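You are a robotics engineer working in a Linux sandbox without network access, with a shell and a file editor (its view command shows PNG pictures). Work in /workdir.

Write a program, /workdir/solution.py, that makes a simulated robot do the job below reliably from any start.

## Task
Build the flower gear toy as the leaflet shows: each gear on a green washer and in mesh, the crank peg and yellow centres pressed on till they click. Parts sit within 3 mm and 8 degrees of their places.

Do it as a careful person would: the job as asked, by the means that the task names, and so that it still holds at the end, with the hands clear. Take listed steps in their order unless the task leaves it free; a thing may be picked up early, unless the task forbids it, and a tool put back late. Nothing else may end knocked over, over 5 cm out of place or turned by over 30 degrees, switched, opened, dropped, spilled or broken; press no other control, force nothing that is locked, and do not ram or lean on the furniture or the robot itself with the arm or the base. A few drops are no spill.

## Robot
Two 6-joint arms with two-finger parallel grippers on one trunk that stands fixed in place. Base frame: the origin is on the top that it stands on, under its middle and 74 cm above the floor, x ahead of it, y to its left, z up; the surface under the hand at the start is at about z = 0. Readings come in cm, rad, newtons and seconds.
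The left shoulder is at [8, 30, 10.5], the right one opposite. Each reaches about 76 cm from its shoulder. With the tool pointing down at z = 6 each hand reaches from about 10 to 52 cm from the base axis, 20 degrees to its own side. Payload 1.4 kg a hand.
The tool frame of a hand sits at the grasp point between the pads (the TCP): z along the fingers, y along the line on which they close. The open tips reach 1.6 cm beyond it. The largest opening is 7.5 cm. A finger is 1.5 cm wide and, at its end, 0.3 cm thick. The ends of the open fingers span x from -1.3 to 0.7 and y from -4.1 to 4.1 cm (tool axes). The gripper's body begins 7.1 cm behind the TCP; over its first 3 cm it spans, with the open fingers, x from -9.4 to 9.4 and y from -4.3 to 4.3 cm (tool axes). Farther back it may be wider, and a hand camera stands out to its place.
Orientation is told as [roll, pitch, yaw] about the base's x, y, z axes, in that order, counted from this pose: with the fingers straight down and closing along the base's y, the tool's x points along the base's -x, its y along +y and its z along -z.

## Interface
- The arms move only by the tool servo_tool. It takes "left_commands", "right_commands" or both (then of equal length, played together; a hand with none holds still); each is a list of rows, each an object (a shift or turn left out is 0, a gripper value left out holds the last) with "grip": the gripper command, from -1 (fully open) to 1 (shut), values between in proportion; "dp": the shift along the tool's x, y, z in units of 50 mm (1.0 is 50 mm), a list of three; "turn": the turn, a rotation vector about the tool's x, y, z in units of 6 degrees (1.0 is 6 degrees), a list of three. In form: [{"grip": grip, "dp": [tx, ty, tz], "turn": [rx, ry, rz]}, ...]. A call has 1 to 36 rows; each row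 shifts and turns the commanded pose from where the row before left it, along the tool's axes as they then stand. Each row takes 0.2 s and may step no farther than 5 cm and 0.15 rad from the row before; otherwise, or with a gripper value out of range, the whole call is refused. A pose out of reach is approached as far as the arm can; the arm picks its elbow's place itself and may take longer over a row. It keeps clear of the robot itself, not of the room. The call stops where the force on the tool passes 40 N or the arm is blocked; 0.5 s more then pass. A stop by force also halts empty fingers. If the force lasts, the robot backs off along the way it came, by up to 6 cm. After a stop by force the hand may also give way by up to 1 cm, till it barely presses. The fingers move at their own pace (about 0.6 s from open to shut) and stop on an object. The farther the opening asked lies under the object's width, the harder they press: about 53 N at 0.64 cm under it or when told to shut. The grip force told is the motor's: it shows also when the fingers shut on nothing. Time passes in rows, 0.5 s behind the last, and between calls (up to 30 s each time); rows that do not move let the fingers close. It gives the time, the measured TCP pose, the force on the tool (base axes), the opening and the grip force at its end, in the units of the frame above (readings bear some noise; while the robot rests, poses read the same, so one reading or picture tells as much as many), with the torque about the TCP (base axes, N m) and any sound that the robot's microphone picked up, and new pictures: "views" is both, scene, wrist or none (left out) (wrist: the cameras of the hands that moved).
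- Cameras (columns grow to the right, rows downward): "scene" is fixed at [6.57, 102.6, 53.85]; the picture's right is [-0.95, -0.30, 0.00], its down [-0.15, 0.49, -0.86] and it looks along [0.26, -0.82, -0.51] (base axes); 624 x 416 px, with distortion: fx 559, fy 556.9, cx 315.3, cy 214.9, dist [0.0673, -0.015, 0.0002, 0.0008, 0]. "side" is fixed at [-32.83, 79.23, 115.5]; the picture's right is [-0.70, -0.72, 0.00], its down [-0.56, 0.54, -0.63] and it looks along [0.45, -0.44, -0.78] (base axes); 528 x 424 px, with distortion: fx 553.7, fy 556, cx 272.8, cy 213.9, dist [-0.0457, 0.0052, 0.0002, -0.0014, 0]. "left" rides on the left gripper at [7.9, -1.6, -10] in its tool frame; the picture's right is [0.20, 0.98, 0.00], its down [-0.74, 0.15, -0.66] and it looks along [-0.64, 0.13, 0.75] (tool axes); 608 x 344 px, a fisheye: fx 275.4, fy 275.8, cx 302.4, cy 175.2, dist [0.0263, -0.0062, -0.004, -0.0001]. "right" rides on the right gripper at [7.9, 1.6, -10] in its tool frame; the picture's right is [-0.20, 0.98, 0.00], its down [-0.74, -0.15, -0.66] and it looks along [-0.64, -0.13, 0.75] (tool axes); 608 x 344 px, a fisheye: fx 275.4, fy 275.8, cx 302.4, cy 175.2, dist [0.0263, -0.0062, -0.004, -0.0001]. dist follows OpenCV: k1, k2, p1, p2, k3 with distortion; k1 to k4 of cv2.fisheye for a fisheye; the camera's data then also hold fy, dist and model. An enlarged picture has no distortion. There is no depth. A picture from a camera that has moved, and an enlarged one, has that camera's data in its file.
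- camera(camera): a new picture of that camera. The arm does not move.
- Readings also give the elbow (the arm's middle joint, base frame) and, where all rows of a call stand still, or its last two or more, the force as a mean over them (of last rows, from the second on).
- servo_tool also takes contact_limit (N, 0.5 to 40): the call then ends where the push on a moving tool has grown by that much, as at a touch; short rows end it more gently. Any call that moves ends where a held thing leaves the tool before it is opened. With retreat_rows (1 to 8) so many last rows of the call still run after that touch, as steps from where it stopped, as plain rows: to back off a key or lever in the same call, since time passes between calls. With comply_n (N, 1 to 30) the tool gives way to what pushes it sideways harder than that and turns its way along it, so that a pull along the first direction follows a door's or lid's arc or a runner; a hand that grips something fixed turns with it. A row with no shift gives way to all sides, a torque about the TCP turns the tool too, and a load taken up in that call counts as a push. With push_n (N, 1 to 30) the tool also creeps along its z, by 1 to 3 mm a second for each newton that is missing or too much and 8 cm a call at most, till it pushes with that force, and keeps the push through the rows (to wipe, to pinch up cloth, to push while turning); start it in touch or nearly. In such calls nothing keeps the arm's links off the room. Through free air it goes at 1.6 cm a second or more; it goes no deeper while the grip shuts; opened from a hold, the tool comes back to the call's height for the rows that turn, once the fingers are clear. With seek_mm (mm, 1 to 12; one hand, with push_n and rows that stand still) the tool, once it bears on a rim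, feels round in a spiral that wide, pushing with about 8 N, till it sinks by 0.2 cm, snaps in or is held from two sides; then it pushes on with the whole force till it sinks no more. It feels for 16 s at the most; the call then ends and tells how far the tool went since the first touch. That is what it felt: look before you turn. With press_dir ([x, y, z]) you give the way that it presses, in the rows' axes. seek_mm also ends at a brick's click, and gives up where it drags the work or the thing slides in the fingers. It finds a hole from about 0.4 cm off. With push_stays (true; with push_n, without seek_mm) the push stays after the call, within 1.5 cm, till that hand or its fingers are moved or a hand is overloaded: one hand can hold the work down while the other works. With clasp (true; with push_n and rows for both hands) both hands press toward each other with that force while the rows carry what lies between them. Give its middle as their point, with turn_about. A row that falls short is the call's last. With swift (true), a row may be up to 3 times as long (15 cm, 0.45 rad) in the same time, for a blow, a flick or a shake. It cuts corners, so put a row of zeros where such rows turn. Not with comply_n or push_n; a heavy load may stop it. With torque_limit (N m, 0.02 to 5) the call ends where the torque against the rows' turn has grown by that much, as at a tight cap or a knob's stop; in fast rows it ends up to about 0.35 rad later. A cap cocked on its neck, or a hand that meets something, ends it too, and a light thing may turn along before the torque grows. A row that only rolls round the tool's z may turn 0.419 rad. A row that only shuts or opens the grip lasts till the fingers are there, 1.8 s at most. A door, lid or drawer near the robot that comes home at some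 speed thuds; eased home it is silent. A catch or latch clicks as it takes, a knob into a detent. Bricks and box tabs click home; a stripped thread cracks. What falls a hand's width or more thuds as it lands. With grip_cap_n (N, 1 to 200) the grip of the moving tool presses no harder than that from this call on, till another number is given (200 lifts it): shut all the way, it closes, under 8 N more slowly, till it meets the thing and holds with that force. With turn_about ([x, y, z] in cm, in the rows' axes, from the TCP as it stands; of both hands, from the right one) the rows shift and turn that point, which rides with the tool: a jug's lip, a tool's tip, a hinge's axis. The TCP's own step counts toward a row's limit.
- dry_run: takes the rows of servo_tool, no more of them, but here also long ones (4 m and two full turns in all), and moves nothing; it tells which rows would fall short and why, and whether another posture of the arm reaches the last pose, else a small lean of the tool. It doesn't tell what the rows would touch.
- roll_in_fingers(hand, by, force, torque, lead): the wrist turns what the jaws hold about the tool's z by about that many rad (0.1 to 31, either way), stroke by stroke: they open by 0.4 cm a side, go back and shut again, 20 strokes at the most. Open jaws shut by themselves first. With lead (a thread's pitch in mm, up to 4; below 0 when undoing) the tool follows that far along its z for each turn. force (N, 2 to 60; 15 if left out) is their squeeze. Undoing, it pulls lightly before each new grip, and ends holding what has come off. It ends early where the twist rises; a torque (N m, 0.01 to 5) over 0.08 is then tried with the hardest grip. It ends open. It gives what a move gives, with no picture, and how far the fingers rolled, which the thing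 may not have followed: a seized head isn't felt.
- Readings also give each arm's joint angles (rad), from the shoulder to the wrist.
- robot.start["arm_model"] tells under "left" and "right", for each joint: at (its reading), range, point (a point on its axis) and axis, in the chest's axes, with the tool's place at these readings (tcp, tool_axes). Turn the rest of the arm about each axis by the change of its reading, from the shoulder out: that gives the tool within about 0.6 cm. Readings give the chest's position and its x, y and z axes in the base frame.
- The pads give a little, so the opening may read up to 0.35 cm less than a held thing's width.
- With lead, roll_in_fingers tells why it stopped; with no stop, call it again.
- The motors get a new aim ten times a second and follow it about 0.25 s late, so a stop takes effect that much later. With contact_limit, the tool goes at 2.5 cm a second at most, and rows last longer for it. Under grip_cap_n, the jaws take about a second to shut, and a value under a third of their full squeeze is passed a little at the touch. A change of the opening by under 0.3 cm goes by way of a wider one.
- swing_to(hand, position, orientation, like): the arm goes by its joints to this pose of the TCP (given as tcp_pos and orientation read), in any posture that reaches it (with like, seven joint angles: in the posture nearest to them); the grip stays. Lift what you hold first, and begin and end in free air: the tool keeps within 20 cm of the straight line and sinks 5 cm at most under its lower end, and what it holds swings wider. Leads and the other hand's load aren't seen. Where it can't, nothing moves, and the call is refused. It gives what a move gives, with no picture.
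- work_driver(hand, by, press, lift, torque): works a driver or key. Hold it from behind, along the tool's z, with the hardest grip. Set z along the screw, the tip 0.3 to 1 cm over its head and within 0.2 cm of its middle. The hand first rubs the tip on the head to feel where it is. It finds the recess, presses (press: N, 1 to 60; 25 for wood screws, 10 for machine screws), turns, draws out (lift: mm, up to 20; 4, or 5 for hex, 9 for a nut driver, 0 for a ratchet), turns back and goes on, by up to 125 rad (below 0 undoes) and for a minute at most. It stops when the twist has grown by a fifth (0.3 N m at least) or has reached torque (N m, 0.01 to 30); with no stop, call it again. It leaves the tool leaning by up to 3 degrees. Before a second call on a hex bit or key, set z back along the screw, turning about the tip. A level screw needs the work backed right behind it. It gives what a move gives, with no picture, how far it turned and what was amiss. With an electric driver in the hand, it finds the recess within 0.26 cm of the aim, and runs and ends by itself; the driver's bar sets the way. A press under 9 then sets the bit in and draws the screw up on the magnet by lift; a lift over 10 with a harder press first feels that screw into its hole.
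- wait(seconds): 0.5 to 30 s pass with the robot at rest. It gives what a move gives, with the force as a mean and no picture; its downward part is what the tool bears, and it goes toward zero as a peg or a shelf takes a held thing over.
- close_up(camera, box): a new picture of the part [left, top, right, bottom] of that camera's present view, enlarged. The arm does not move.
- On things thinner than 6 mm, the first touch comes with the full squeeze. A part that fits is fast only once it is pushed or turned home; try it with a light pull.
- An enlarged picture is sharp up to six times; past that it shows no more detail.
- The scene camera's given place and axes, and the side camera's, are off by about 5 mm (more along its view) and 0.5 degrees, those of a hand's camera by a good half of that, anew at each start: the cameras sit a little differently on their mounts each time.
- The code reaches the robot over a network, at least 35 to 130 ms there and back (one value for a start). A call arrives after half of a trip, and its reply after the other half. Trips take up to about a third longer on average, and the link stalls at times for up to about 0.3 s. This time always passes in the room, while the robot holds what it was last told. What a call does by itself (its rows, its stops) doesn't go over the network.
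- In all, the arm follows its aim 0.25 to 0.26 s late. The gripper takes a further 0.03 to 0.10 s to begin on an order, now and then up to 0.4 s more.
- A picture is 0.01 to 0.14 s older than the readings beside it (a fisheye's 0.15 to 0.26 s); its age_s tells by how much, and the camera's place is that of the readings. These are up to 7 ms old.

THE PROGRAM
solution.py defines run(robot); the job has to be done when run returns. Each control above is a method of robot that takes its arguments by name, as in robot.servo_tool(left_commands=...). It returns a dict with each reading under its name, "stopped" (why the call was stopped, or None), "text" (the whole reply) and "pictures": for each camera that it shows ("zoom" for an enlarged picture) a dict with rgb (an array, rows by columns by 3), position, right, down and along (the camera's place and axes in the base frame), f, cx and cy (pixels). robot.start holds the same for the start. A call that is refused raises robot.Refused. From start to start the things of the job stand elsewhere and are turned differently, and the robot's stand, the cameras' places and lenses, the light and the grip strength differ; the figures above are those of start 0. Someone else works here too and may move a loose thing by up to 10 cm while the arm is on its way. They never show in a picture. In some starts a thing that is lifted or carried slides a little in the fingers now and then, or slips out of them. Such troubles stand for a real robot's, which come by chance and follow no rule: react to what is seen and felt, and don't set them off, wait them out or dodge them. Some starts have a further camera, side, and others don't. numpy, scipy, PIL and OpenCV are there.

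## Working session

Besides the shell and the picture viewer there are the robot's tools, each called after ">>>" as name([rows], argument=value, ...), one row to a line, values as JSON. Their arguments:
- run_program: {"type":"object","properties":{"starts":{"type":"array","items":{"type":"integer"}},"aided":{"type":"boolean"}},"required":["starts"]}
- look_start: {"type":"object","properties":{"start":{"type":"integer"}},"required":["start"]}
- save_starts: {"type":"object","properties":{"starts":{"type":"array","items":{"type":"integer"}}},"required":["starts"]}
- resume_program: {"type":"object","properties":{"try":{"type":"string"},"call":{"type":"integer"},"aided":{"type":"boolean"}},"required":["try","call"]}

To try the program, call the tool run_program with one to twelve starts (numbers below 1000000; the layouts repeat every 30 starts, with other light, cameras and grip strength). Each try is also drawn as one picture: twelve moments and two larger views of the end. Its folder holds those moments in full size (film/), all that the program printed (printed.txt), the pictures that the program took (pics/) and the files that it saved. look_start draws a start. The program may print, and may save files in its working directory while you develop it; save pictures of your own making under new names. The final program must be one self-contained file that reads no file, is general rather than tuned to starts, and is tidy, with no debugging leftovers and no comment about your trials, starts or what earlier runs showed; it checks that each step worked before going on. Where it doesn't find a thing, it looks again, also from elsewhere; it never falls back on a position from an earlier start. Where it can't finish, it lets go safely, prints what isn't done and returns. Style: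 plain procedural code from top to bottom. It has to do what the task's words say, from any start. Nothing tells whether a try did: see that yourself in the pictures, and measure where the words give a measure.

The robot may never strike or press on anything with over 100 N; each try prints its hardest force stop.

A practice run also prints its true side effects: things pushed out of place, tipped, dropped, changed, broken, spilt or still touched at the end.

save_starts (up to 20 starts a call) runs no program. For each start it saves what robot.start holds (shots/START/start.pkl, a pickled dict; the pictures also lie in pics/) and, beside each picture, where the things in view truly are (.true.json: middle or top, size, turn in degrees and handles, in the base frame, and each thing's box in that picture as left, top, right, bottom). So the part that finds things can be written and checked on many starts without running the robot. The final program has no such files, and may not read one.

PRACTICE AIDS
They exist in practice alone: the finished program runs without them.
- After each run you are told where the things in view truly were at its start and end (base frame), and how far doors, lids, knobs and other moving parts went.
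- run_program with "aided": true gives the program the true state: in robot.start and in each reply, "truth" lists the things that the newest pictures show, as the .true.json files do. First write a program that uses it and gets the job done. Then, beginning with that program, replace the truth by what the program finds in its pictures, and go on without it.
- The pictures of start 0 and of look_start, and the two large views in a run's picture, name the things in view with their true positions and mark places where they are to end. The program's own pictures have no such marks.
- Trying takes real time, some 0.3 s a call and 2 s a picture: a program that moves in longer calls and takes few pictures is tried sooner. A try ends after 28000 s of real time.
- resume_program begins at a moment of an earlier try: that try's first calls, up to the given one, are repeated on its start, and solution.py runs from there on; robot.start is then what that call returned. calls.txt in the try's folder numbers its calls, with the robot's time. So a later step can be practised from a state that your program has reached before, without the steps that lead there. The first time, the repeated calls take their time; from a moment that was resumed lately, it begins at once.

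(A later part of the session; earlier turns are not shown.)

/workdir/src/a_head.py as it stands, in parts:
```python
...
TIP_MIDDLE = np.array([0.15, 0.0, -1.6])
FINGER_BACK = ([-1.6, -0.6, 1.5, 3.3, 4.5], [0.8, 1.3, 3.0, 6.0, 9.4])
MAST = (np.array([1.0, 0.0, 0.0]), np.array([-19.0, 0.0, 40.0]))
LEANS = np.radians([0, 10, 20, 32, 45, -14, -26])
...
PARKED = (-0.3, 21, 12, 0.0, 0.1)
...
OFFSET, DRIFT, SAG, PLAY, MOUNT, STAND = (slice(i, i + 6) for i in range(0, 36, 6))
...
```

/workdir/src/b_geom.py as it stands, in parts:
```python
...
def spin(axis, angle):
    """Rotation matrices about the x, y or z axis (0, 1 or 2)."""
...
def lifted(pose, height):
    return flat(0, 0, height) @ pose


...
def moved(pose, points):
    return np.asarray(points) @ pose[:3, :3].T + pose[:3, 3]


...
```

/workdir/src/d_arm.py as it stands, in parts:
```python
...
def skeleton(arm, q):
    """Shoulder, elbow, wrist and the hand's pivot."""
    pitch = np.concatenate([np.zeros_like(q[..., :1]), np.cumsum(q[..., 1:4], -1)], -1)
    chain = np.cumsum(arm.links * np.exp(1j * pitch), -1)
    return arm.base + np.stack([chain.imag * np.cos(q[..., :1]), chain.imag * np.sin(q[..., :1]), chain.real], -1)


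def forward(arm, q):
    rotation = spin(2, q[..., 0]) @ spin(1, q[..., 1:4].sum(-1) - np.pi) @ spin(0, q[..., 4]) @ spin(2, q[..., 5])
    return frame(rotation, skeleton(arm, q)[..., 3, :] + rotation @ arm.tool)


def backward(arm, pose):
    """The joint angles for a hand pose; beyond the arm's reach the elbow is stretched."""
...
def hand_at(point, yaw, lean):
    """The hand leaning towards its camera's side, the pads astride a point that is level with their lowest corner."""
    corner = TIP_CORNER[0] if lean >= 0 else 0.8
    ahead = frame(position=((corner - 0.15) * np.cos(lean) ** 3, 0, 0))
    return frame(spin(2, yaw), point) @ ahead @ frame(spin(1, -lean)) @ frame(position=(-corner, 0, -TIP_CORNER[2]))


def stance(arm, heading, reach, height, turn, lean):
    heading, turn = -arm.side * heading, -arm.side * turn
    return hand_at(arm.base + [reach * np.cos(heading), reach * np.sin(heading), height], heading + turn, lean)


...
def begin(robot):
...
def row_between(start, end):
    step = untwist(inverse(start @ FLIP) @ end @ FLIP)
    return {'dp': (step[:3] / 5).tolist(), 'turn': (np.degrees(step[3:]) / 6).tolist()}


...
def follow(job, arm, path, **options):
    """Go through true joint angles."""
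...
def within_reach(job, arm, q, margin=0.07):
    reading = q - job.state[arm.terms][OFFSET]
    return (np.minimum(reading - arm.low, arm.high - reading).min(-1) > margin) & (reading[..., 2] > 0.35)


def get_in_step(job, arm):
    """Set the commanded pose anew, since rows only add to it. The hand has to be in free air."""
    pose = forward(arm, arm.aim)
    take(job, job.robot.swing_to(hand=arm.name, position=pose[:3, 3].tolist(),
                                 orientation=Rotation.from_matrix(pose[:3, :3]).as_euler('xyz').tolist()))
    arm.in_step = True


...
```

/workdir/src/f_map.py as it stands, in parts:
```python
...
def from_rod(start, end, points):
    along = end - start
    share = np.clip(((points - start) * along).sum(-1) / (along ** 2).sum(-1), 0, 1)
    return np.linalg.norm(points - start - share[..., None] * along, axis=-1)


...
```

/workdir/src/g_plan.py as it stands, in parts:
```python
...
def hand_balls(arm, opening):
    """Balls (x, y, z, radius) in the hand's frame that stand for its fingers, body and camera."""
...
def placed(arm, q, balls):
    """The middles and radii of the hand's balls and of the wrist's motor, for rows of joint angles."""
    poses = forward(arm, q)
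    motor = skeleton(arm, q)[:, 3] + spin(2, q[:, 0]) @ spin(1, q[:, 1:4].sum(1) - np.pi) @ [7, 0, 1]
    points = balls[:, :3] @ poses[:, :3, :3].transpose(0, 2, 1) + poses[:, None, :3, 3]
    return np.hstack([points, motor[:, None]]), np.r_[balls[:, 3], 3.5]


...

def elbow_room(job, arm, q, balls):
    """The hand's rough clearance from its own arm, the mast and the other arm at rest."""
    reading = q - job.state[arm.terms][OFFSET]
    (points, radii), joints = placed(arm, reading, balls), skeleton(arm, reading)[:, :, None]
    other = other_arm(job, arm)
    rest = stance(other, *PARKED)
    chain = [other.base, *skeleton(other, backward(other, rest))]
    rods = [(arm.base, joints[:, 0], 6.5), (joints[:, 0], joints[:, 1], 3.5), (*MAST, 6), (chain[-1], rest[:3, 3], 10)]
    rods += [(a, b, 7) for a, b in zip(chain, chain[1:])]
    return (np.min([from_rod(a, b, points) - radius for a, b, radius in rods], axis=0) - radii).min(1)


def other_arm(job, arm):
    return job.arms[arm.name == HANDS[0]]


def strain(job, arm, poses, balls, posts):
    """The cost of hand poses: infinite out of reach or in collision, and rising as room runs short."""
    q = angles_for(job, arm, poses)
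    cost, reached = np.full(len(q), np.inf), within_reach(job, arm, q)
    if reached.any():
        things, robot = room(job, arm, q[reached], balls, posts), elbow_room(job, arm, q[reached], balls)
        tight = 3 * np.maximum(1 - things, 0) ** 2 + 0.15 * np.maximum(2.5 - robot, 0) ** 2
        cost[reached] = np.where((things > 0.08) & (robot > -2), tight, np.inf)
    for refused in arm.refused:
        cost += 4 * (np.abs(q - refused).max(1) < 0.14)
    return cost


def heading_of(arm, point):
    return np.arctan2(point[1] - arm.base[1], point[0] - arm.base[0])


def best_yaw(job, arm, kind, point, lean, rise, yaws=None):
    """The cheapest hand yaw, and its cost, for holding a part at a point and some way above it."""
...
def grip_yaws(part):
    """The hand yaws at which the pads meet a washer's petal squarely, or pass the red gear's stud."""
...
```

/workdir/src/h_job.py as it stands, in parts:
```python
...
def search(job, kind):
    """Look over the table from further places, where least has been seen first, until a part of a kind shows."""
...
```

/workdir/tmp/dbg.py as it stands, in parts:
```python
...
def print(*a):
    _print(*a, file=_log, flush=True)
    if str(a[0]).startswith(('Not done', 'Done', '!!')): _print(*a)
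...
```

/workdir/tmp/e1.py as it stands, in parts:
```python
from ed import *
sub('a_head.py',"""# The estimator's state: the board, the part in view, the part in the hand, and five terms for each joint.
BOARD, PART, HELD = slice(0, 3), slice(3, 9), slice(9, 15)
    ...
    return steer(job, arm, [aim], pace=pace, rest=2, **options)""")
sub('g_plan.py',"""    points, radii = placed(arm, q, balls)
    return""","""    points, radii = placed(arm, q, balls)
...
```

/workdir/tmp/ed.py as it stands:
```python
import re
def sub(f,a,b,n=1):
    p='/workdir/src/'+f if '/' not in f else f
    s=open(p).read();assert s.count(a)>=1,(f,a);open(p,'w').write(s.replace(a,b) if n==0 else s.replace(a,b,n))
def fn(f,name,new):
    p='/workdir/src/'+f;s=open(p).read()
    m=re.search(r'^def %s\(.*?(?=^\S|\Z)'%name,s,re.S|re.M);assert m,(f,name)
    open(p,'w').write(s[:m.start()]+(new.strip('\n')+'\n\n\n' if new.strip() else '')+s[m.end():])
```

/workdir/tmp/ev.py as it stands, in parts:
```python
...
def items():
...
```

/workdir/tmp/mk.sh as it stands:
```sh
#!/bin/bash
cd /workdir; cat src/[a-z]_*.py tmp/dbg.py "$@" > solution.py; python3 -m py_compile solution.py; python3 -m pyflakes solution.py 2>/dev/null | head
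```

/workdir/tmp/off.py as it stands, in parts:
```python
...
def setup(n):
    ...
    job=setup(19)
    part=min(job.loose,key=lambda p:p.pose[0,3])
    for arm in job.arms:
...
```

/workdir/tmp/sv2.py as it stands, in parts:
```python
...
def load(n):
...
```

```bash
cd /workdir; cat > tmp/x_dry.py <<'E'

def run(robot):
    job = begin(robot)
    rng = np.random.default_rng(int(job.arms[0].q[1] * 1e6) % 1000)
    for arm in job.arms:
        get_in_step(job, arm)
        follow(job, arm, [backward(arm, stance(arm, *PARKED))], pace=4)
    data = []
    arm = job.arms[rng.integers(2)]
    follow(job, arm, [backward(arm, stance(arm, 0.3, 28, 14, 0, 0))], pace=4)
    while len(data) < 700:
        if rng.random() < 0.35:
            a, r = rng.uniform(-2.4, 2.8), rng.uniform(5, 17)
            p = arm.base + [r * np.cos(a), -arm.side * r * np.sin(a), 0]
        else:
            p = np.array([rng.uniform(-14, 22), arm.side * rng.uniform(-40, 12), 0])
        pose = hand_at(p, heading_of(arm, p) + rng.uniform(-2, 2), rng.choice(LEANS))
        q, up = backward(arm, pose), backward(arm, lifted(pose, 8))
        if not within_reach(job, arm, q) or not within_reach(job, arm, up): continue
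        if elbow_room(job, arm, q[None], hand_balls(arm, 5))[0] < -5: continue
        wide = up.copy(); 
        path = np.vstack([np.linspace(arm.aim, up, 26), np.linspace(up, q, 7)[1:]])
        poses = forward(arm, path)
        rows = [row_between(a, b) for a, b in zip(poses, poses[1:])]
        try: text = robot.dry_run(**{arm.name + '_commands': rows})['text']
        except robot.Refused as e: text = 'refused ' + str(e)
        data.append((path[1:], text))
    pickle.dump((robot.start['arm_model'], arm.name, [a.q for a in job.arms], data), open('dry.pkl', 'wb'))
E
tmp/mk.sh tmp/x_dry.py
```

```text
(no output)
```

>>> run_program(starts=[19,4,7,17], aided=true)

```text
start 19: the program ran to its end; ended at 71 s after 705 calls; force stops 0; side effects: gt leaflet is still touched; picture: runs/024_start19/film.png
truly, at the start (base frame, cm): gear board middle [24.9, 7.5, 2.9], turned -140.0 degrees; leaf washer middle [46.0, 10.4, 0.5], turned 29.0 degrees; petal gear middle [49.1, 39.2, 1.0], turned 90.0 degrees; leaf washer middle [32.6, -1.1, 0.5], turned 61.0 degrees; petal gear middle [35.6, 23.0, 1.0], turned -73.0 degrees; leaf washer middle [-3.9, -21.8, 0.5], turned -37.0 degrees; petal gear middle [49.7, 17.0, 1.0], turned -162.0 degrees; leaf washer middle [16.7, -20.5, 0.5], turned -89.0 degrees; petal gear middle [24.4, 35.5, 1.0], turned 128.0 degrees; leaf washer middle [4.4, -10.2, 0.5], turned -31.0 degrees; petal gear middle [17.2, 20.7, 1.0], turned -135.0 degrees; flower centre middle [11.1, -5.6, 0.6], turned 95.0 degrees; flower centre middle [7.3, 6.4, 0.6], turned -148.0 degrees; flower centre middle [26.7, -25.0, 0.6], turned -74.0 degrees; flower centre middle [-9.1, 16.9, 0.6], turned -67.0 degrees; flower centre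 middle [10.6, -12.1, 0.6], turned 16.0 degrees
truly, at the end (base frame, cm): gear board middle [24.9, 7.5, 2.9], turned -140.0 degrees; leaf washer middle [46.0, 10.4, 0.5], turned 29.0 degrees; petal gear middle [49.1, 39.2, 1.0], turned 90.0 degrees; leaf washer middle [32.6, -1.1, 0.5], turned 61.0 degrees; petal gear middle [35.6, 23.0, 1.0], turned -73.0 degrees; leaf washer middle [-3.9, -21.8, 0.5], turned -37.0 degrees; petal gear middle [49.7, 17.0, 1.0], turned -162.0 degrees; leaf washer middle [16.7, -20.5, 0.5], turned -89.0 degrees; petal gear middle [24.4, 35.5, 1.0], turned 128.0 degrees; leaf washer middle [4.4, -10.2, 0.5], turned -31.0 degrees; petal gear middle [17.2, 20.7, 1.0], turned -135.0 degrees; flower centre middle [11.1, -5.6, 0.6], turned 95.0 degrees; flower centre middle [7.3, 6.4, 0.6], turned -148.0 degrees; flower centre middle [26.7, -25.0, 0.6], turned -74.0 degrees; flower centre middle [-9.1, 16.9, 0.6], turned -67.0 degrees; flower centre middle [10.6, -12.1, 0.6], turned 16.0 degrees

start 4: the program ran to its end; ended at 104 s after 705 calls; force stops 0; side effects: none; picture: runs/024_start4/film.png
truly, at the start (base frame, cm): gear board middle [32.0, 6.0, 2.9], turned -90.0 degrees; leaf washer middle [16.8, -0.9, 0.5], turned -60.0 degrees; petal gear middle [26.8, 46.1, 1.0], turned -119.0 degrees; leaf washer middle [29.2, -19.7, 0.5], turned -74.0 degrees; petal gear middle [15.8, 10.3, 1.0], turned -28.0 degrees; leaf washer middle [47.6, -18.0, 0.5], turned -143.0 degrees; petal gear middle [44.3, 24.1, 1.0], turned 172.0 degrees; leaf washer middle [32.1, -32.7, 0.5], turned 141.0 degrees; petal gear middle [46.4, 8.9, 1.0], turned 168.0 degrees; leaf washer middle [6.9, -15.1, 0.5], turned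 154.0 degrees; petal gear middle [19.6, 28.1, 1.0], turned 46.0 degrees; flower centre middle [34.3, -26.0, 0.6], turned 149.0 degrees; flower centre middle [42.1, -0.4, 0.6], turned -68.0 degrees; flower centre middle [39.1, -16.7, 0.6], turned -129.0 degrees; flower centre middle [45.9, -10.6, 0.6], turned 10.0 degrees; flower centre middle [29.9, -13.0, 0.6], turned 129.0 degrees
truly, at the end (base frame, cm): gear board middle [32.0, 6.0, 2.9], turned -90.0 degrees; leaf washer middle [16.8, -0.9, 0.5], turned -60.0 degrees; petal gear middle [26.8, 46.1, 1.0], turned -119.0 degrees; leaf washer middle [29.2, -19.7, 0.5], turned -74.0 degrees; petal gear middle [15.8, 10.3, 1.0], turned -28.0 degrees; leaf washer middle [47.6, -18.0, 0.5], turned -143.0 degrees; petal gear middle [44.3, 24.1, 1.0], turned 172.0 degrees; leaf washer middle [32.1, -32.7, 0.5], turned 141.0 degrees; petal gear middle [46.4, 8.9, 1.0], turned 168.0 degrees; leaf washer middle [6.9, -15.1, 0.5], turned 154.0 degrees; petal gear middle [19.6, 28.1, 1.0], turned 46.0 degrees; flower centre middle [34.3, -26.0, 0.6], turned 149.0 degrees; flower centre middle [42.1, -0.4, 0.6], turned -68.0 degrees; flower centre middle [39.1, -16.7, 0.6], turned -129.0 degrees; flower centre middle [45.9, -10.6, 0.6], turned 10.0 degrees; flower centre middle [29.9, -13.0, 0.6], turned 129.0 degrees

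start 7: the program ran to its end; ended at 102 s after 705 calls; force stops 0; side effects: none; picture: runs/024_start7/film.png
truly, at the start (base frame, cm): gear board middle [33.8, 23.4, 2.9], turned -2.0 degrees; leaf washer middle [14.9, 11.4, 0.5], turned 173.0 degrees; petal gear middle [39.3, 59.7, 1.0], turned 164.0 degrees; leaf washer middle [47.1, 12.5, 0.5], turned 82.0 degrees; petal gear middle [25.0, 39.0, 1.0], turned 5.0 degrees; leaf washer middle [25.2, -5.0, 0.5], turned 165.0 degrees; petal gear middle [44.7, 35.5, 1.0], turned 99.0 degrees; leaf washer middle [44.3, -12.1, 0.5], turned -109.0 degrees; petal gear middle [17.8, 60.3, 1.0], turned 60.0 degrees; leaf washer middle [33.5, 0.9, 0.5], turned 130.0 degrees; petal gear middle [11.8, 47.3, 1.0], turned -129.0 degrees; flower centre middle [15.8, 28.9, 0.6], turned 77.0 degrees; flower centre middle [9.4, -1.0, 0.6], turned 143.0 degrees; flower centre middle [14.8, 3.4, 0.6], turned 62.0 degrees; flower centre middle [47.6, 3.7, 0.6], turned 40.0 degrees; flower centre middle [21.5, 8.6, 0.6], turned -169.0 degrees
truly, at the end (base frame, cm): gear board middle [33.8, 23.4, 2.9], turned -2.0 degrees; leaf washer middle [14.9, 11.4, 0.5], turned 173.0 degrees; petal gear middle [39.3, 59.7, 1.0], turned 164.0 degrees; leaf washer middle [47.1, 12.5, 0.5], turned 82.0 degrees; petal gear middle [25.0, 39.0, 1.0], turned 5.0 degrees; leaf washer middle [25.2, -5.0, 0.5], turned 165.0 degrees; petal gear middle [44.7, 35.5, 1.0], turned 99.0 degrees; leaf washer middle [44.3, -12.1, 0.5], turned -109.0 degrees; petal gear middle [17.8, 60.3, 1.0], turned 60.0 degrees; leaf washer middle [33.5, 0.9, 0.5], turned 130.0 degrees; petal gear middle [11.8, 47.3, 1.0], turned -129.0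 degrees; flower centre middle [15.8, 28.9, 0.6], turned 77.0 degrees; flower centre middle [9.4, -1.0, 0.6], turned 143.0 degrees; flower centre middle [14.8, 3.4, 0.6], turned 62.0 degrees; flower centre middle [47.6, 3.7, 0.6], turned 40.0 degrees; flower centre middle [21.5, 8.6, 0.6], turned -169.0 degrees

start 17: the program ran to its end; ended at 67 s after 705 calls; force stops 0; side effects: none; picture: runs/024_start17/film.png
truly, at the start (base frame, cm): gear board middle [35.2, 22.6, 2.9], turned 92.0 degrees; leaf washer middle [2.5, -13.0, 0.5], turned -114.0 degrees; petal gear middle [44.5, 58.2, 1.0], turned 25.0 degrees; leaf washer middle [24.3, -15.2, 0.5], turned -167.0 degrees; petal gear middle [27.2, 64.4, 1.0], turned 124.0 degrees; leaf washer middle [19.2, 15.0, 0.5], turned -113.0 degrees; petal gear middle [20.7, 47.8, 1.0], turned 146.0 degrees; leaf washer middle [36.1, 4.4, 0.5], turned -116.0 degrees; petal gear middle [21.0, 30.5, 1.0], turned -123.0 degrees; leaf washer middle [43.6, -16.2, 0.5], turned -50.0 degrees; petal gear middle [4.4, 46.3, 1.0], turned 140.0 degrees; flower centre middle [9.5, 0.4, 0.6], turned 176.0 degrees; flower centre middle [16.7, 22.6, 0.6], turned 92.0 degrees; flower centre middle [47.7, 2.7, 0.6], turned 5.0 degrees; flower centre middle [13.3, 14.6, 0.6], turned -5.0 degrees; flower centre middle [26.7, 5.8, 0.6], turned 19.0 degrees
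truly, at the end (base frame, cm): gear board middle [35.2, 22.6, 2.9], turned 92.0 degrees; leaf washer middle [2.5, -13.0, 0.5], turned -114.0 degrees; petal gear middle [44.5, 58.2, 1.0], turned 25.0 degrees; leaf washer middle [24.3, -15.2, 0.5], turned -167.0 degrees; petal gear middle [27.2, 64.4, 1.0], turned 124.0 degrees; leaf washer middle [19.2, 15.0, 0.5], turned -113.0 degrees; petal gear middle [20.7, 47.8, 1.0], turned 146.0 degrees; leaf washer middle [36.1, 4.4, 0.5], turned -116.0 degrees; petal gear middle [21.0, 30.5, 1.0], turned -123.0 degrees; leaf washer middle [43.6, -16.2, 0.5], turned -50.0 degrees; petal gear middle [4.4, 46.3, 1.0], turned 140.0 degrees; flower centre middle [9.5, 0.4, 0.6], turned 176.0 degrees; flower centre middle [16.7, 22.6, 0.6], turned 92.0 degrees; flower centre middle [47.7, 2.7, 0.6], turned 5.0 degrees; flower centre middle [13.3, 14.6, 0.6], turned -5.0 degrees; flower centre middle [26.7, 5.8, 0.6], turned 19.0 degrees
```

```bash
cd /workdir/tmp; cat > dry.py <<'E'
from off import *
import re,collections
D=[]
for n in (19,4,7,17):
    model,name,qs,data=pickle.load(open('/workdir/runs/024_start%d/dry.pkl'%n,'rb'))
    job=setup(n);arm=job.arms[name=='right']
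    C=collections.Counter()
    for path,text in data:
        if text.startswith('every'): D+= [(job,arm,q,'ok') for q in path[12::3]]+[(job,arm,path[-1],'ok')];C['ok']+=1;continue
        m=re.search(r'\(row (\d+): ([^;]*);',text)
        if not m: C[text[:60]]+=1;continue
        k=int(m.group(1))-1;C[m.group(2)]+=1
        D+=[(job,arm,q,'ok') for q in path[max(k-1,0):k]]+[(job,arm,path[k],m.group(2))]
    print(n,name,C,np.round(qs,2))
pickle.dump([(a.name,a.base,a.links,a.tool,a.mount,q,w) for j,a,q,w in D],open('dry_all.pkl','wb'))
for w in set(d[3] for d in D):
    r=np.array([elbow_room(j,a,q[None],hand_balls(a,7.5))[0] for j,a,q,x in D if x==w])
    print(w,len(r),np.percentile(r,[0,1,5,25,50,75,95,100]))
E
python3 dry.py; cat sv2.py | head -30; ls ../runs | grep 020 | wc -l
```

```text
19 right Counter({"the arm would meet the robot's body": 385, 'ok': 293, 'the arm would meet the other arm': 22}) [[ 0.3  -0.17  1.91  1.29 -0.    0.01]
 [ 0.31  0.2   1.48  1.46  0.01  0.  ]]
4 left Counter({"the arm would meet the robot's body": 396, 'ok': 280, 'the arm would meet the other arm': 24}) [[-0.31  0.2   1.49  1.46 -0.01 -0.01]
 [-0.3  -0.18  1.91  1.29 -0.   -0.  ]]
7 right Counter({"the arm would meet the robot's body": 408, 'ok': 274, 'the arm would meet the other arm': 18}) [[ 0.31 -0.18  1.92  1.3   0.   -0.01]
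 [ 0.31  0.2   1.49  1.46  0.01 -0.  ]]
17 right Counter({"the arm would meet the robot's body": 405, 'ok': 279, 'the arm would meet the other arm': 16}) [[ 0.31 -0.18  1.93  1.3  -0.   -0.01]
 [ 0.31  0.19  1.49  1.46 -0.   -0.  ]]
the arm would meet the robot's body 1594 [-4.37 -3.42 -2.72 -1.95 -1.17 -0.42  1.32  4.5 ]
the arm would meet the other arm 80 [-6.19 -5.95 -5.67 -4.29 -3.74 -3.03 -2.47 -0.75]
ok 10682 [-5.14 -2.54 -1.44  1.09  4.65  9.07 14.3  19.53]
import sys,time;sys.path.insert(0,'/workdir/tmp')
import tr;from tr import *
np.set_printoptions(precision=2,suppress=True,linewidth=200)
V='-v' in sys.argv
def trace(tag,*a):
    if not V: return
    if tag=='sight':
        kind,pic,f,g=a;d=untwist(inverse(g)@f.pose);print('   sight',kind,'len %.1f share %.2f'%(f.length,f.share),d[:3],np.degrees(d[3:]))
    elif tag=='tips': print('   tips',(a[1]-a[2]).ravel())
    else: print('  ',tag,*a)
tr.ns['trace']=trace
def load(n):
    st,out,fx=pickle.load(open(f'/workdir/runs/020_start{n}/survey.pkl','rb'))
    rb=SimpleNamespace(start=st);job=begin(rb);views=[SimpleNamespace(**vars(a)) for a in job.arms]
    for o in out:
        a=job.arms[o['name']=='right'];a.q,a.way,a.opening,a.picture=o['q'],o['way'],o['opening'],balanced(o['picture'])
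        views.append(SimpleNamespace(**vars(a)))
        if 'zoom' in o:
            rb.close_up=lambda **k:{'pictures':{'zoom':o['zoom']}};see_fingertips(job,a)
    T={}
    for o in out:
        for t in o['truth']: T[t['name'],tuple(t['centre'])]=t
    for t in st['truth']: T[t['name'],tuple(t['centre'])]=t
    return job,views,list(T.values())
ALL=(0,5,7,10,13,17,19,20,24,26,27,29)
if __name__=='__main__':
  for n in [int(a) for a in sys.argv[1:] if a!='-v'] or ALL:
    job,views,T=load(n);t0=time.time();ok=find_board(job,views);b=[t for t in T if t['name']=='gear board'][0]
    print(n,ok,job.state[:2]-b['centre'][:2],np.degrees(wrapped(job.state[2]-np.radians(b['yaw']))).round(1),[np.degrees(np.sqrt(np.diag(job.doubt))[a.terms][:6]).round(1) for a in job.arms],'%.1fs'%(time.time()-t0))
12
```

View /workdir/shots/19/pics/000_side.png

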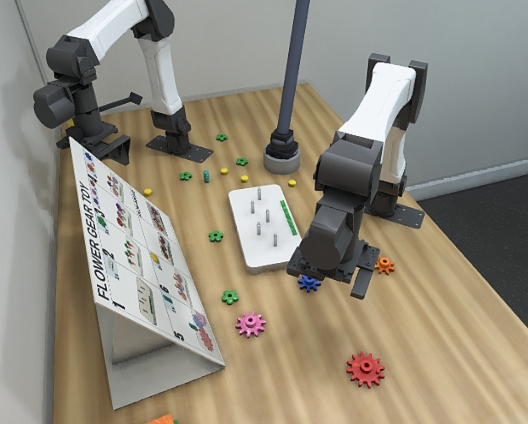

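```bash
cd /workdir/tmp; cat > dry2.py <<'E'
from off import *
D=pickle.load(open('dry_all.pkl','rb'))
job=setup(19)
# mirror everything onto the right arm's frame by keeping arms separate
rows=[]
for name,base,links,tool,mount,q,w in D:
    arm=job.arms[name=='right'];P=forward(arm,q);S=skeleton(arm,q);s=-arm.side
    rows.append((name,q,w,P,S))
im=np.full((800,1600,3),255,np.uint8)
for name,q,w,P,S in rows:
    s=1 if name=='right' else -1
    for k,pt in enumerate((moved(P,TIP_MIDDLE),moved(P,[4.4,0,9]))):
        c=(0,160,0) if w=='ok' else (0,0,255) if 'body' in w else (255,0,0)
        if P[2,3]<12: cv2.circle(im,(int(400-s*pt[1]*8)+800*k,int(500-pt[0]*8)),2,c,-1)
cv2.imwrite('a.png',cv2.resize(im,None,fx=.75,fy=.75,interpolation=cv2.INTER_AREA))
E
python3 dry2.py
```

```text
(no output)
```

View /workdir/tmp/a.png

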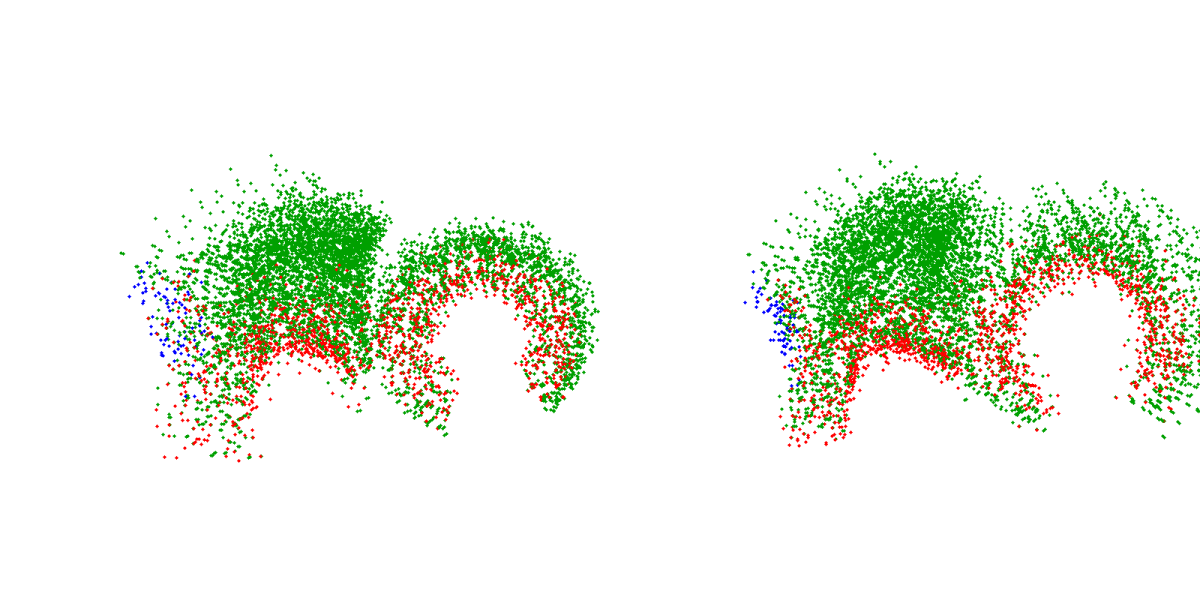

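```bash
cd /workdir/tmp; cat > dry3.py <<'E'
from off import *
from scipy.optimize import minimize
D=pickle.load(open('dry_all.pkl','rb'))
job=setup(19);arm=job.arms[1];other=job.arms[0]
Q=np.array([q if n=='right' else q*[-1,1,1,1,-1,-1] for n,b,l,t,m,q,w in D]);bad=np.array([w!='ok' for *_,w in D]);isleft=np.array([d[0]=='left' for d in D])
oth=np.array(['other' in w for *_,w in D])
S=skeleton(arm,Q);P=forward(arm,Q)
rest=stance(other,*PARKED);ch=[other.base,*skeleton(other,backward(other,rest))]
print(np.array(ch),arm.mount[:3,3],arm.tool,arm.links)
def hp(pts): return np.array(pts,float)@P[:,:3,:3].transpose(0,2,1)+P[:,None,:3,3]
R=spin(2,Q[:,0])@spin(1,Q[:,1:4].sum(1)-np.pi)
G={'tips':hp([(x,y,-1.4) for x in (-.5,.6) for y in (-4,4)]),
   'fing':hp([(x,y,3) for x in (-.5,5) for y in (-4,4)]),
   'body':hp([(x,y,z) for x in (-.2,4.4,8.9) for y in (-3.8,0,3.8) for z in (5.5,10.5)]),
   'neck':hp([(4.4,0,14),(4.4,0,19)]),
   'cam':hp([arm.mount[:3,3]+[0,0,1]]),
   'motor':(S[:,3]+R@[7,0,1])[:,None],
   'wrist':S[:,2:4],
   'fore':np.linspace(S[:,1],S[:,2],6).transpose(1,0,2)}
def feats(m):
    rods={'base':(arm.base,S[:,0,None]),'upper':(S[:,0,None],S[:,1,None]),'mast':(np.array([m[0],0,0]),np.array([m[1],0,40])),
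     'obase':(ch[0],ch[1]),'oupper':(ch[1],ch[2]),'ofore':(ch[2],ch[3]),'ohand':(ch[4],rest[:3,3])}
    return {(g,r):from_rod(*rods[r],G[g]).min(1) for g in G for r in rods if not (g=='fore' and r in('base','upper'))}
F=feats([1,-19])
for k,v in F.items():
    lo=np.percentile(v[~bad],[0,0.1,1]);n=(v[bad]<lo[1]+0.7).sum()
    if n>5: print(k,lo,n,(oth&(v<lo[1]+0.7)).sum())
E
python3 dry3.py
```

```text
[[ 6.01 30.01  0.  ]
 [ 7.92 30.6  10.47]
 [ 3.63 29.27 36.49]
 [27.68 36.71 38.02]
 [28.38 36.92 30.66]] [-7.86  1.65 10.03] [ -4.4    0.01 -16.63] [10.47+2.j 26.4 -0.j 24.51-6.j  7.4 +0.j]
('tips', 'base') [4.83 5.01 5.48] 198 0
('tips', 'upper') [4.83 5.04 5.49] 190 0
('tips', 'mast') [3.54 4.44 5.85] 128 0
('tips', 'obase') [ 5.15  6.94 10.7 ] 46 39
('tips', 'oupper') [ 5.15  7.16 11.48] 40 39
('tips', 'ofore') [26.98 28.03 29.65] 60 59
('fing', 'base') [4.87 5.39 6.06] 246 0
('fing', 'upper') [4.87 5.39 6.05] 249 0
('fing', 'mast') [3.25 5.03 6.7 ] 84 0
('fing', 'obase') [ 5.99  7.36 10.13] 50 41
('fing', 'oupper') [5.28 6.41 9.42] 50 47
('fing', 'ofore') [20.83 21.92 23.75] 57 56
('body', 'base') [4.48 5.37 6.91] 58 0
('body', 'upper') [4.48 5.37 6.9 ] 58 0
('body', 'mast') [3.79 4.58 6.14] 75 0
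('body', 'obase') [ 6.6   7.91 10.28] 27 12
('body', 'oupper') [4.03 5.19 8.23] 57 51
('body', 'ofore') [12.7  14.18 16.67] 55 55
('neck', 'base') [ 9.25 10.64 13.23] 11 0
('neck', 'upper') [ 9.25 10.64 13.22] 11 0
('neck', 'mast') [ 9.37 10.02 12.14] 57 0
('neck', 'obase') [14.69 16.59 18.56] 22 8
('neck', 'oupper') [11.78 12.76 15.22] 68 64
('neck', 'ofore') [14.54 15.64 18.25] 54 54
('cam', 'base') [6.03 6.34 7.21] 112 0
('cam', 'upper') [4.98 5.44 6.1 ] 176 0
('cam', 'mast') [3.99 5.05 6.85] 38 0
('cam', 'obase') [13.49 14.98 18.85] 8 5
('cam', 'oupper') [12.66 13.92 18.15] 7 3
('motor', 'base') [16.59 17.99 20.94] 9 0
('motor', 'upper') [16.59 17.99 20.94] 9 0
('motor', 'mast') [ 6.06  8.33 10.98] 24 0
('motor', 'obase') [12.45 14.06 16.28] 9 0
('motor', 'oupper') [ 6.56  7.47 10.18] 56 50
('motor', 'ofore') [ 8.29  9.76 12.69] 57 57
('wrist', 'base') [ 9.66 11.15 14.29] 9 0
('wrist', 'upper') [ 9.66 11.15 14.15] 9 0
('wrist', 'mast') [ 9.47 10.66 12.49] 78 0
('wrist', 'obase') [15.88 18.09 20.  ] 17 6
('wrist', 'oupper') [12.6  13.27 15.88] 61 56
('wrist', 'ofore') [14.45 15.19 17.49] 49 46
('fore', 'mast') [ 9.71  9.89 11.61] 73 0
('fore', 'obase') [21.45 22.57 24.5 ] 7 0
('fore', 'oupper') [13.92 14.98 17.06] 50 38
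('fore', 'ofore') [14.45 15.24 17.62] 47 43
```

```bash
cd /workdir/tmp; cat > dry4.py <<'E'
exec(open('dry3.py').read().split('F=feats')[0])
keep=np.array([elbow_room(job,arm,Q[i:i+1],hand_balls(arm,7.5))[0] for i in range(len(Q))])<7
keep|=from_rod(np.array([1.,0,0]),np.array([-19.,0,40]),G['fore']).min(1)<16
G={g:v[keep] for g,v in G.items()};S=S[keep];bad=bad[keep];print(keep.sum(),bad.sum())
gs=list(G)
def model(p):
    a=dict(zip(gs,p[:8]));b=p[8:]
    rods=[(arm.base,S[:,0,None],b[0]),(S[:,0,None],S[:,1,None],b[1]),(np.array([b[2],0,0]),np.array([b[3],0,40]),b[4]),(np.array([b[5],0,0]),np.array([b[5],0,b[6]]),b[7]),(ch[0],ch[1],b[8]),(ch[1],ch[2],b[9]),(ch[2],ch[3],b[9])]
    return np.array([from_rod(s,e,G[g]).min(1)-r-a[g] for g in gs for i,(s,e,r) in enumerate(rods) if not(g in('fore','wrist','motor','neck') and i<2)])
def loss(p):
    d=model(p);d=-np.log(np.exp(-d*3).sum(0))/3
    return np.logaddexp(0,np.where(bad,d,-d)*2).mean()+1e-4*((p-p0)**2).sum()
p0=np.array([0.3,0.5,0.5,3,2,3.5,4,4, 6,4.5,1,-19,5,0,5,6,6.5,6.])
r=minimize(loss,p0,method='L-BFGS-B',options=dict(maxiter=60));p=r.x
print(r.fun,dict(zip(gs,p[:8].round(1))),p[8:].round(1));d=model(p).min(0)
print('bad',np.percentile(d[bad],[1,5,25,50,75,95,99,100]));print('ok',np.percentile(d[~bad],[0,.1,1,5,10,25]))
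E
time python3 dry4.py
```

```text
[[ 6.01 30.01  0.  ]
 [ 7.92 30.6  10.47]
 [ 3.63 29.27 36.49]
 [27.68 36.71 38.02]
 [28.38 36.92 30.66]] [-7.86  1.65 10.03] [ -4.4    0.01 -16.63] [10.47+2.j 26.4 -0.j 24.51-6.j  7.4 +0.j]
8554 1674
0.3226580123517634 {'tips': np.float64(-0.7), 'fing': np.float64(0.0), 'body': np.float64(0.9), 'neck': np.float64(3.0), 'cam': np.float64(0.9), 'motor': np.float64(3.4), 'wrist': np.float64(4.6), 'fore': np.float64(3.0)} [  5.8   4.7   3.4 -14.1   3.4  -0.    2.    6.3   6.5   4.5]
bad [-2.38 -1.65 -0.71 -0.21  0.36  2.42  3.53  5.  ]
ok [-2.2  -1.7  -0.8  -0.11  0.25  1.21]
real	7m10.957s
user	7m12.318s
sys	0m0.162s
```

```bash
cd /workdir/tmp; cat > e2.py <<'E'
from ed import *
fn('g_plan.py','elbow_room','''
def elbow_room(job, arm, q, balls):
    """The rough clearance of the hand from its own arm, and of hand and forearm from the mast and the resting arm."""
    reading = q - job.state[arm.terms][OFFSET]
    (points, radii), joints = placed(arm, reading, balls), skeleton(arm, reading)[:, :, None]
    own = np.minimum(from_rod(arm.base, joints[:, 0], points) - 5.5, from_rod(joints[:, 0], joints[:, 1], points) - 3.7)
    own = (own - radii).min(1)
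    points = np.hstack([points, *np.linspace(joints[:, 1], joints[:, 2], 5), joints[:, 3]])
    other = other_arm(job, arm)
    rest = stance(other, *PARKED)
    chain = [other.base, *skeleton(other, backward(other, rest)), rest[:3, 3]]
    rods = [*MAST, *zip(chain, chain[1:], (6.5, 5.5, 6, 6, 10))]
    rest = np.min([from_rod(np.array(a), np.array(b), points) - radius for a, b, radius in rods], axis=0)
    return np.minimum(own, (rest - np.r_[radii, [4.5] * 6]).min(1))
''')
sub('a_head.py',"MAST = (np.array([1.0, 0.0, 0.0]), np.array([-19.0, 0.0, 40.0]))","MAST = [((0, 0, 0), (0, 0, 2), 6.0), ((3, 0, 0), (-15, 0, 40), 4.0)]")
sub('g_plan.py',"tight = 3 * np.maximum(1 - things, 0) ** 2 + 0.15 * np.maximum(2.5 - robot, 0) ** 2","tight = 3 * np.maximum(1 - things, 0) ** 2 + 0.4 * np.maximum(2 - robot, 0) ** 2")
E
python3 e2.py; cat > dry5.py <<'E'
from off import *
D=pickle.load(open('dry_all.pkl','rb'))
job=setup(19);arm=job.arms[1];job.state[:]=0
Q=np.array([q if n=='right' else q*[-1,1,1,1,-1,-1] for n,b,l,t,m,q,w in D]);bad=np.array([w!='ok' for *_,w in D]);right=np.array([d[0]=='right' for d in D])
d=elbow_room(job,arm,Q,hand_balls(arm,7.5))
for lo in np.arange(-4,4,.5): m=(d>=lo)&(d<lo+.5)&right;print(lo,m.sum(),bad[m].mean().round(2))
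P=forward(arm,Q)
for i in np.nonzero(bad&(d>1.5)&right)[0][:15]: print(d[i].round(1),P[i,:3,3],Q[i],D[i][-1])
E
python3 dry5.py; python3 off.py
```

```text
-4.0 2 1.0
-3.5 14 0.93
-3.0 31 0.9
-2.5 65 0.82
-2.0 184 0.8
-1.5 390 0.75
-1.0 533 0.53
-0.5 644 0.27
0.0 418 0.19
0.5 383 0.11
1.0 369 0.09
1.5 356 0.08
2.0 297 0.08
2.5 311 0.06
3.0 306 0.05
3.5 283 0.04
1.5 [ 1.42 20.61  6.91] [ 1.71  0.44  1.66  0.28 -0.21 -0.21] the arm would meet the robot's body
2.6 [  6.   -43.41   5.69] [-1.21  0.05  2.23  1.28 -0.18  0.39] the arm would meet the robot's body
3.8 [  9.44 -13.95   2.89] [ 1.63 -0.36  2.51  1.    0.    1.42] the arm would meet the robot's body
3.8 [  6.   -46.46   1.74] [-1.66 -0.41  2.56  0.88  0.33  1.25] the arm would meet the robot's body
3.2 [ 11.77 -41.18   7.  ] [-1.32 -0.17  2.27  1.27  0.08 -0.34] the arm would meet the robot's body
2.7 [  6.94 -14.52   5.65] [ 1.42 -0.45  2.42  1.11 -0.16 -1.22] the arm would meet the robot's body
2.9 [ 11.49 -15.44   3.02] [ 1.54 -0.39  2.53  1.08 -0.55 -1.72] the arm would meet the robot's body
3.5 [ 21.09 -23.05   4.34] [ 1.12 -0.25  2.53  1.03 -0.42  1.18] the arm would meet the robot's body
2.4 [  9.11 -14.45   4.31] [ 1.46 -0.42  2.46  1.14  0.17  1.8 ] the arm would meet the robot's body
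3.3 [ 13.31 -18.36   5.69] [ 1.43  0.02  2.25  1.26 -0.22  0.48] the arm would meet the robot's body
2.0 [ 12.47 -15.91   4.33] [ 1.7  -0.43  2.55  1.07 -0.24  1.38] the arm would meet the robot's body
4.0 [  7.57 -15.79   5.69] [ 1.07  0.05  2.22  1.27  0.21 -0.46] the arm would meet the robot's body
3.3 [  8.56 -43.81   5.68] [-0.89 -0.02  2.29  1.24 -0.26  0.58] the arm would meet the robot's body
1.7 [  3.37 -12.34   1.63] [ 2.12 -0.8   2.85  0.56 -0.61 -0.77] the arm would meet the robot's body
3.7 [  3.92 -16.52   7.  ] [ 1.46 -0.15  2.25  1.26  0.11 -0.44] the arm would meet the robot's body
left 0 0.0 0
left 10 0.04 20
left 20 0.07 20
left 32 0.08 30
left 45 0.08 30
left -14 0.0 0
left -26 0.0 0
right 0 5.2 -110
right 10 inf -110
right 20 9.11 70
right 32 2.31 70
right 45 0.34 60
right -14 1.44 -110
right -26 5.69 -110
[30.72 13.02] left 1.48000000000002 0.0 None
[29.15  8.19] left 1.4800000000000102 0.0 None
[24.58  8.03] left 1.4800000000000009 0.0 None
[23.47  3.59] left 1.4799999999999849 0.0 None
[18.46  2.71] left 1.479999999999977 0.0 None
[]
```

```bash
cd /workdir/tmp; sed -i 's/part=min(job.loose,key=lambda p:p.pose\[0,3\])/part=min(job.loose,key=lambda p:apart(p.pose[:2,3],(-3.9,-21.8)))/' off.py; python3 off.py; cat > pl.py <<'E'
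from off import *
import time
for n in range(30):
    job=setup(n);out=[]
    for part in job.loose:
        best=min((best_yaw(job,a,part.kind,part.pose[:3,3],l,2.5,grip_yaws(part))[0]+2*abs(l),a.name,round(np.degrees(l))) for a in job.arms for l in LEANS)
        if best[0]>1: out.append((part.kind,part.pose[:2,3].round(0).tolist(),round(best[0],1),best[1][0],best[2]))
    print(n,len(job.loose),str(out).replace('np.float64',''))
E
time python3 pl.py
```

```text
left 0 inf 154
left 10 inf 154
left 20 1.34 -26
left 32 1.0 -26
left 45 0.26 -26
left -14 inf 154
left -26 inf 154
right 0 0.24 -51
right 10 0.92 -87
right 20 0.85 -87
right 32 5.29 57
right 45 5.08 57
right -14 0.5 57
right -26 0.02 -15
[30.72 13.02] right 3.7243930524975375 0.0 [27. -9.  0.]
[29.15  8.19] right 2.4646133825792074 0.0 None
[24.58  8.03] right 2.053379865867157 0.0 None
[23.47  3.59] right 1.7243930524975046 0.0 None
[18.46  2.71] right 1.7243930524975384 0.0 None
[]
0 15 []
1 15 []
2 15 [('yellow', [57.0, -4.0], (1.1), 'r', 32)]
3 15 []
4 15 []
5 15 [('green', [62.0, -35.0], (1.1), 'r', 32)]
6 15 []
7 15 [('yellow', [16.0, 29.0], (1.9), 'l', -26)]
8 15 [('yellow', [16.0, -29.0], (1.1), 'r', -26)]
9 15 []
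10 15 [('green', [14.0, -25.0], (2.0), 'r', -26)]
11 15 [('green', [14.0, -25.0], (2.2), 'r', -14)]
12 15 []
13 15 []
14 15 [('yellow', [15.0, -34.0], (1.0), 'r', -26)]
15 15 []
16 15 [('green', [13.0, 22.0], (1.4), 'l', -14)]
17 15 []
18 15 []
19 15 []
20 15 []
21 15 [('green', [16.0, -28.0], (1.2), 'r', -26)]
22 15 []
23 15 []
24 15 [('yellow', [59.0, -13.0], (1.1), 'r', 32)]
25 15 []
26 15 []
27 15 []
28 15 []
29 15 []
real	1m55.452s
user	1m58.502s
sys	0m0.163s
```

```bash
cd /workdir; cat > tmp/slide.py <<'E'
import re,sys,glob,numpy as np
for f in sorted(glob.glob('/workdir/runs/%s_*/log.txt'%sys.argv[1]) ):
    prev=None;H=[];out=[]
    for l in open(f):
        if l.startswith('   astride'): prev=None
        m=re.match(r'   held (\w+) \[(.*?)\] \[(.*?)\]',l)
        if m:
            v=np.array((m.group(2)+' '+m.group(3)).split(),float)
            if prev is not None and (np.abs(v-prev)>[.15,.15,.12,3,3,4]).any(): out.append((m.group(1),(v-prev).round(2).tolist()))
            if prev is None and (np.abs(v[:5])>[.3,.25,.15,3,3]).any(): out.append(('first',m.group(1),v.round(2).tolist()))
            prev=v
        m=re.match(r'== placed (\w+) \S+ (\S+)',l)
        if m: H.append(m.group(2))
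    print(f.split('/')[-2],' '.join(H));[print('    ',o) for o in out]
E
python3 tmp/slide.py 023; python3 tmp/slide.py 022; grep -h "heard\|thud" runs/02[23]*/log.txt | grep -o "'heard': .*" | sort | uniq -c
```

```text
023_start1 -0.04 -0.05 -0.07 -0.05 -0.1 -0.02 0.0 -0.08 -0.06 -0.03 -0.32 0.01 -0.03 -0.04 -0.01 -0.0
     ('first', 'green', [-0.38, -0.09, -0.02, -0.03, -0.23, 90.0])
     ('first', 'green', [0.39, -0.1, 0.01, -0.11, 0.1, 15.57])
023_start17 -0.07 -0.15
023_start19 -0.04 -0.05 -0.02
023_start2 -0.07 -0.09 -0.12 -0.11 -0.05 0.0 -0.07 -0.04 0.02 -0.09 0.12 0.01 -0.01 -0.01 -0.0 -0.01
     ('first', 'teal', [0.02, -0.02, 0.41, -0.06, -0.02, 63.71])
     ('yellow', [0.08, 0.17, 0.0, -0.13, 0.26, 0.02])
     ('first', 'yellow', [-0.41, 0.0, -0.02, -0.06, -0.05, 66.61])
023_start24 -0.12 -0.06 -0.09 -0.06 -0.19 -0.03 -0.04 -0.07 -0.04 -0.07 -0.24 0.01 -0.02 -0.0 -0.02 0.01
023_start4 -0.07 -0.09 -0.09 -0.09
023_start5 -0.07 -0.02 -0.05 -0.01 -0.09 -0.03 -0.01 -0.04 -0.02 0.03 0.13 0.03 -0.01 -0.02 -0.02 0.01
     ('first', 'green', [-0.33, 0.08, -0.03, -0.03, 0.25, 53.62])
     ('first', 'green', [-0.43, -0.12, -0.02, -0.45, 0.11, 16.96])
     ('first', 'teal', [0.17, -0.02, 0.19, 0.05, -0.02, 15.42])
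023_start7 -0.14 -0.15 -0.1 -0.05 -0.08 -0.04 -0.01 -0.0 -0.03 -0.02 0.03 0.04 -0.05 0.02 -0.04
     ('first', 'green', [-0.44, -0.1, -0.03, -0.24, -0.01, 89.43])
     ('first', 'green', [-0.34, -0.09, -0.02, -0.15, -0.13, 89.81])
022_start0 -0.18 -0.13 None -0.08 -0.05 0.01 -0.03 -0.04 0.03 -0.0
     ('first', 'teal', [0.07, 0.02, 0.29, 0.03, 0.04, 44.02])
     ('first', 'teal', [0.02, 0.03, 0.39, 0.0, 0.02, 45.44])
     ('first', 'teal', [0.06, 0.03, 0.32, 0.04, 0.03, 45.26])
     ('first', 'teal', [-0.1, 0.02, 0.36, -0.16, -0.01, 43.69])
     ('first', 'teal', [-0.01, 0.02, 0.71, -0.11, -0.05, 44.79])
     ('first', 'teal', [-0.02, 0.01, 0.48, -0.18, 0.02, 43.94])
     ('first', 'teal', [-0.33, 0.02, 0.38, -0.12, -0.02, 44.05])
     ('first', 'teal', [-0.28, 0.02, 0.5, -0.15, -0.03, 45.72])
     ('first', 'teal', [-0.33, 0.01, 0.36, -0.14, -0.03, 44.41])
     ('first', 'teal', [-0.24, 0.02, 0.43, -0.11, -0.0, 45.09])
     ('first', 'teal', [0.02, 0.02, 0.4, 0.03, 0.01, 45.76])
     ('first', 'teal', [-0.07, 0.01, 0.45, -0.1, -0.01, 75.55])
     ('first', 'teal', [-0.31, 0.02, 0.39, -0.12, -0.04, 44.89])
     ('first', 'teal', [-0.29, 0.01, 0.39, -0.09, -0.04, 54.03])
     ('first', 'teal', [-0.28, -0.0, 0.3, -0.15, 0.13, 14.97])
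     ('first', 'teal', [-0.34, 0.01, 0.37, -0.12, -0.02, 54.14])
     ('first', 'teal', [-0.34, 0.01, 0.48, -0.15, 0.02, 55.46])
     ('first', 'teal', [-0.26, 0.03, 0.36, -0.08, -0.05, 43.71])
022_start24 
022_start3 -0.04 -0.06 -0.1 -0.08 -0.08 -0.05 -0.04 -0.01 -0.07 0.0 -0.1 0.02 -0.05 -0.01 -0.04 -0.03
     ('first', 'teal', [0.1, 0.01, 0.16, -0.03, -0.02, 68.94])
     ('first', 'teal', [0.09, 0.04, 0.22, 0.04, 0.04, 67.93])
022_start9 -0.17 -0.05 -0.09 -0.09 -0.12 -0.04 -0.08 -0.02 -0.08 0.03
     ('first', 'teal', [-0.16, 0.06, 0.19, -0.1, 0.05, 68.03])
     ('teal', [0.11, 0.02, -0.23, 0.3, 0.27, 0.99])
     ('teal', [-0.06, -0.02, 0.14, -0.15, -0.14, 0.11])
     ('teal', [-0.08, -0.01, 0.15, 0.22, -0.14, 1.47])
     ('teal', [0.1, 0.0, -0.15, -0.1, -0.19, 0.19])
     ('first', 'teal', [0.16, 0.02, 0.28, -0.19, -0.03, 62.87])
     ('teal', [-0.08, -0.01, 0.15, 0.18, -0.13, 0.3])
     ('first', 'teal', [0.12, 0.03, 0.28, -0.11, -0.1, 61.87])
     ('teal', [-0.08, -0.01, 0.15, 0.15, -0.13, 0.55])
     ('teal', [-0.08, -0.01, 0.14, 0.16, -0.12, 0.98])
     ('teal', [0.13, 0.01, -0.25, -0.02, 0.09, 1.04])
     ('teal', [-0.05, -0.02, 0.12, -0.34, -0.16, 0.06])
     ('first', 'teal', [0.08, 0.02, 0.4, -0.12, -0.06, 62.72])
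     ('teal', [-0.08, -0.01, 0.14, 0.13, -0.17, 0.33])
     ('teal', [0.09, 0.02, -0.15, 0.13, 0.03, 0.8])
     ('teal', [-0.09, -0.02, 0.16, -0.18, -0.27, -0.33])
     ('teal', [0.09, 0.01, -0.16, 0.12, -0.01, -0.96])
     ('teal', [-0.06, -0.01, 0.12, -0.18, -0.08, 0.35])
     ('first', 'teal', [-0.04, 0.02, 0.39, -0.12, -0.08, 62.48])
     ('teal', [-0.08, -0.02, 0.14, -0.25, -0.18, 1.13])
     ('teal', [0.11, 0.02, -0.22, -0.06, 0.1, 0.3])
     ('first', 'teal', [-0.14, 0.02, 0.3, -0.09, -0.05, 63.33])
     ('teal', [-0.08, -0.02, 0.14, -0.16, -0.28, -1.77])
     ('teal', [0.1, 0.01, -0.18, -0.12, -0.04, -0.09])
     ('first', 'teal', [-0.0, 0.01, 0.3, -0.12, -0.03, 62.98])
     ('teal', [-0.07, -0.01, 0.13, 0.17, -0.08, 0.02])
     ('teal', [0.1, 0.01, -0.19, 0.1, 0.17, -0.61])
     ('teal', [0.13, -0.03, -0.27, -0.04, 0.62, 0.17])
     ('teal', [-0.06, 0.03, 0.15, -0.02, -0.2, 0.52])
     ('teal', [-0.06, -0.01, 0.13, 0.19, -0.18, 0.22])
     ('teal', [0.12, 0.01, -0.24, -0.23, 0.16, 0.49])
     ('teal', [-0.07, -0.01, 0.15, 0.19, -0.12, 0.38])
     ('teal', [0.09, 0.01, -0.16, 0.13, 0.07, 1.0])
     ('teal', [-0.06, -0.02, 0.13, -0.28, -0.18, -0.25])
     ('first', 'teal', [-0.11, 0.02, 0.21, -0.1, -0.03, 62.41])
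     ('teal', [-0.06, -0.01, 0.13, 0.17, -0.12, -0.1])
     ('first', 'teal', [-0.03, 0.02, 0.19, -0.11, -0.02, 63.17])
     ('teal', [-0.09, -0.03, 0.15, -0.25, -0.2, 0.3])
     ('teal', [0.08, 0.02, -0.14, 0.25, 0.16, 0.08])
     ('teal', [-0.07, -0.02, 0.14, -0.15, -0.3, -0.12])
     ('first', 'teal', [0.19, 0.01, 0.34, -0.14, -0.1, 62.61])
     ('teal', [-0.08, -0.02, 0.15, 0.02, -0.13, 0.15])
     ('first', 'teal', [-0.07, 0.02, 0.27, -0.1, -0.04, 63.07])
     ('teal', [-0.08, 0.0, 0.15, 0.23, -0.22, 1.48])
     ('teal', [-0.06, -0.01, 0.13, 0.19, -0.08, -0.32])
     ('teal', [0.07, 0.0, -0.14, -0.35, 0.02, 0.41])
     35 'heard': 'snap'}
```

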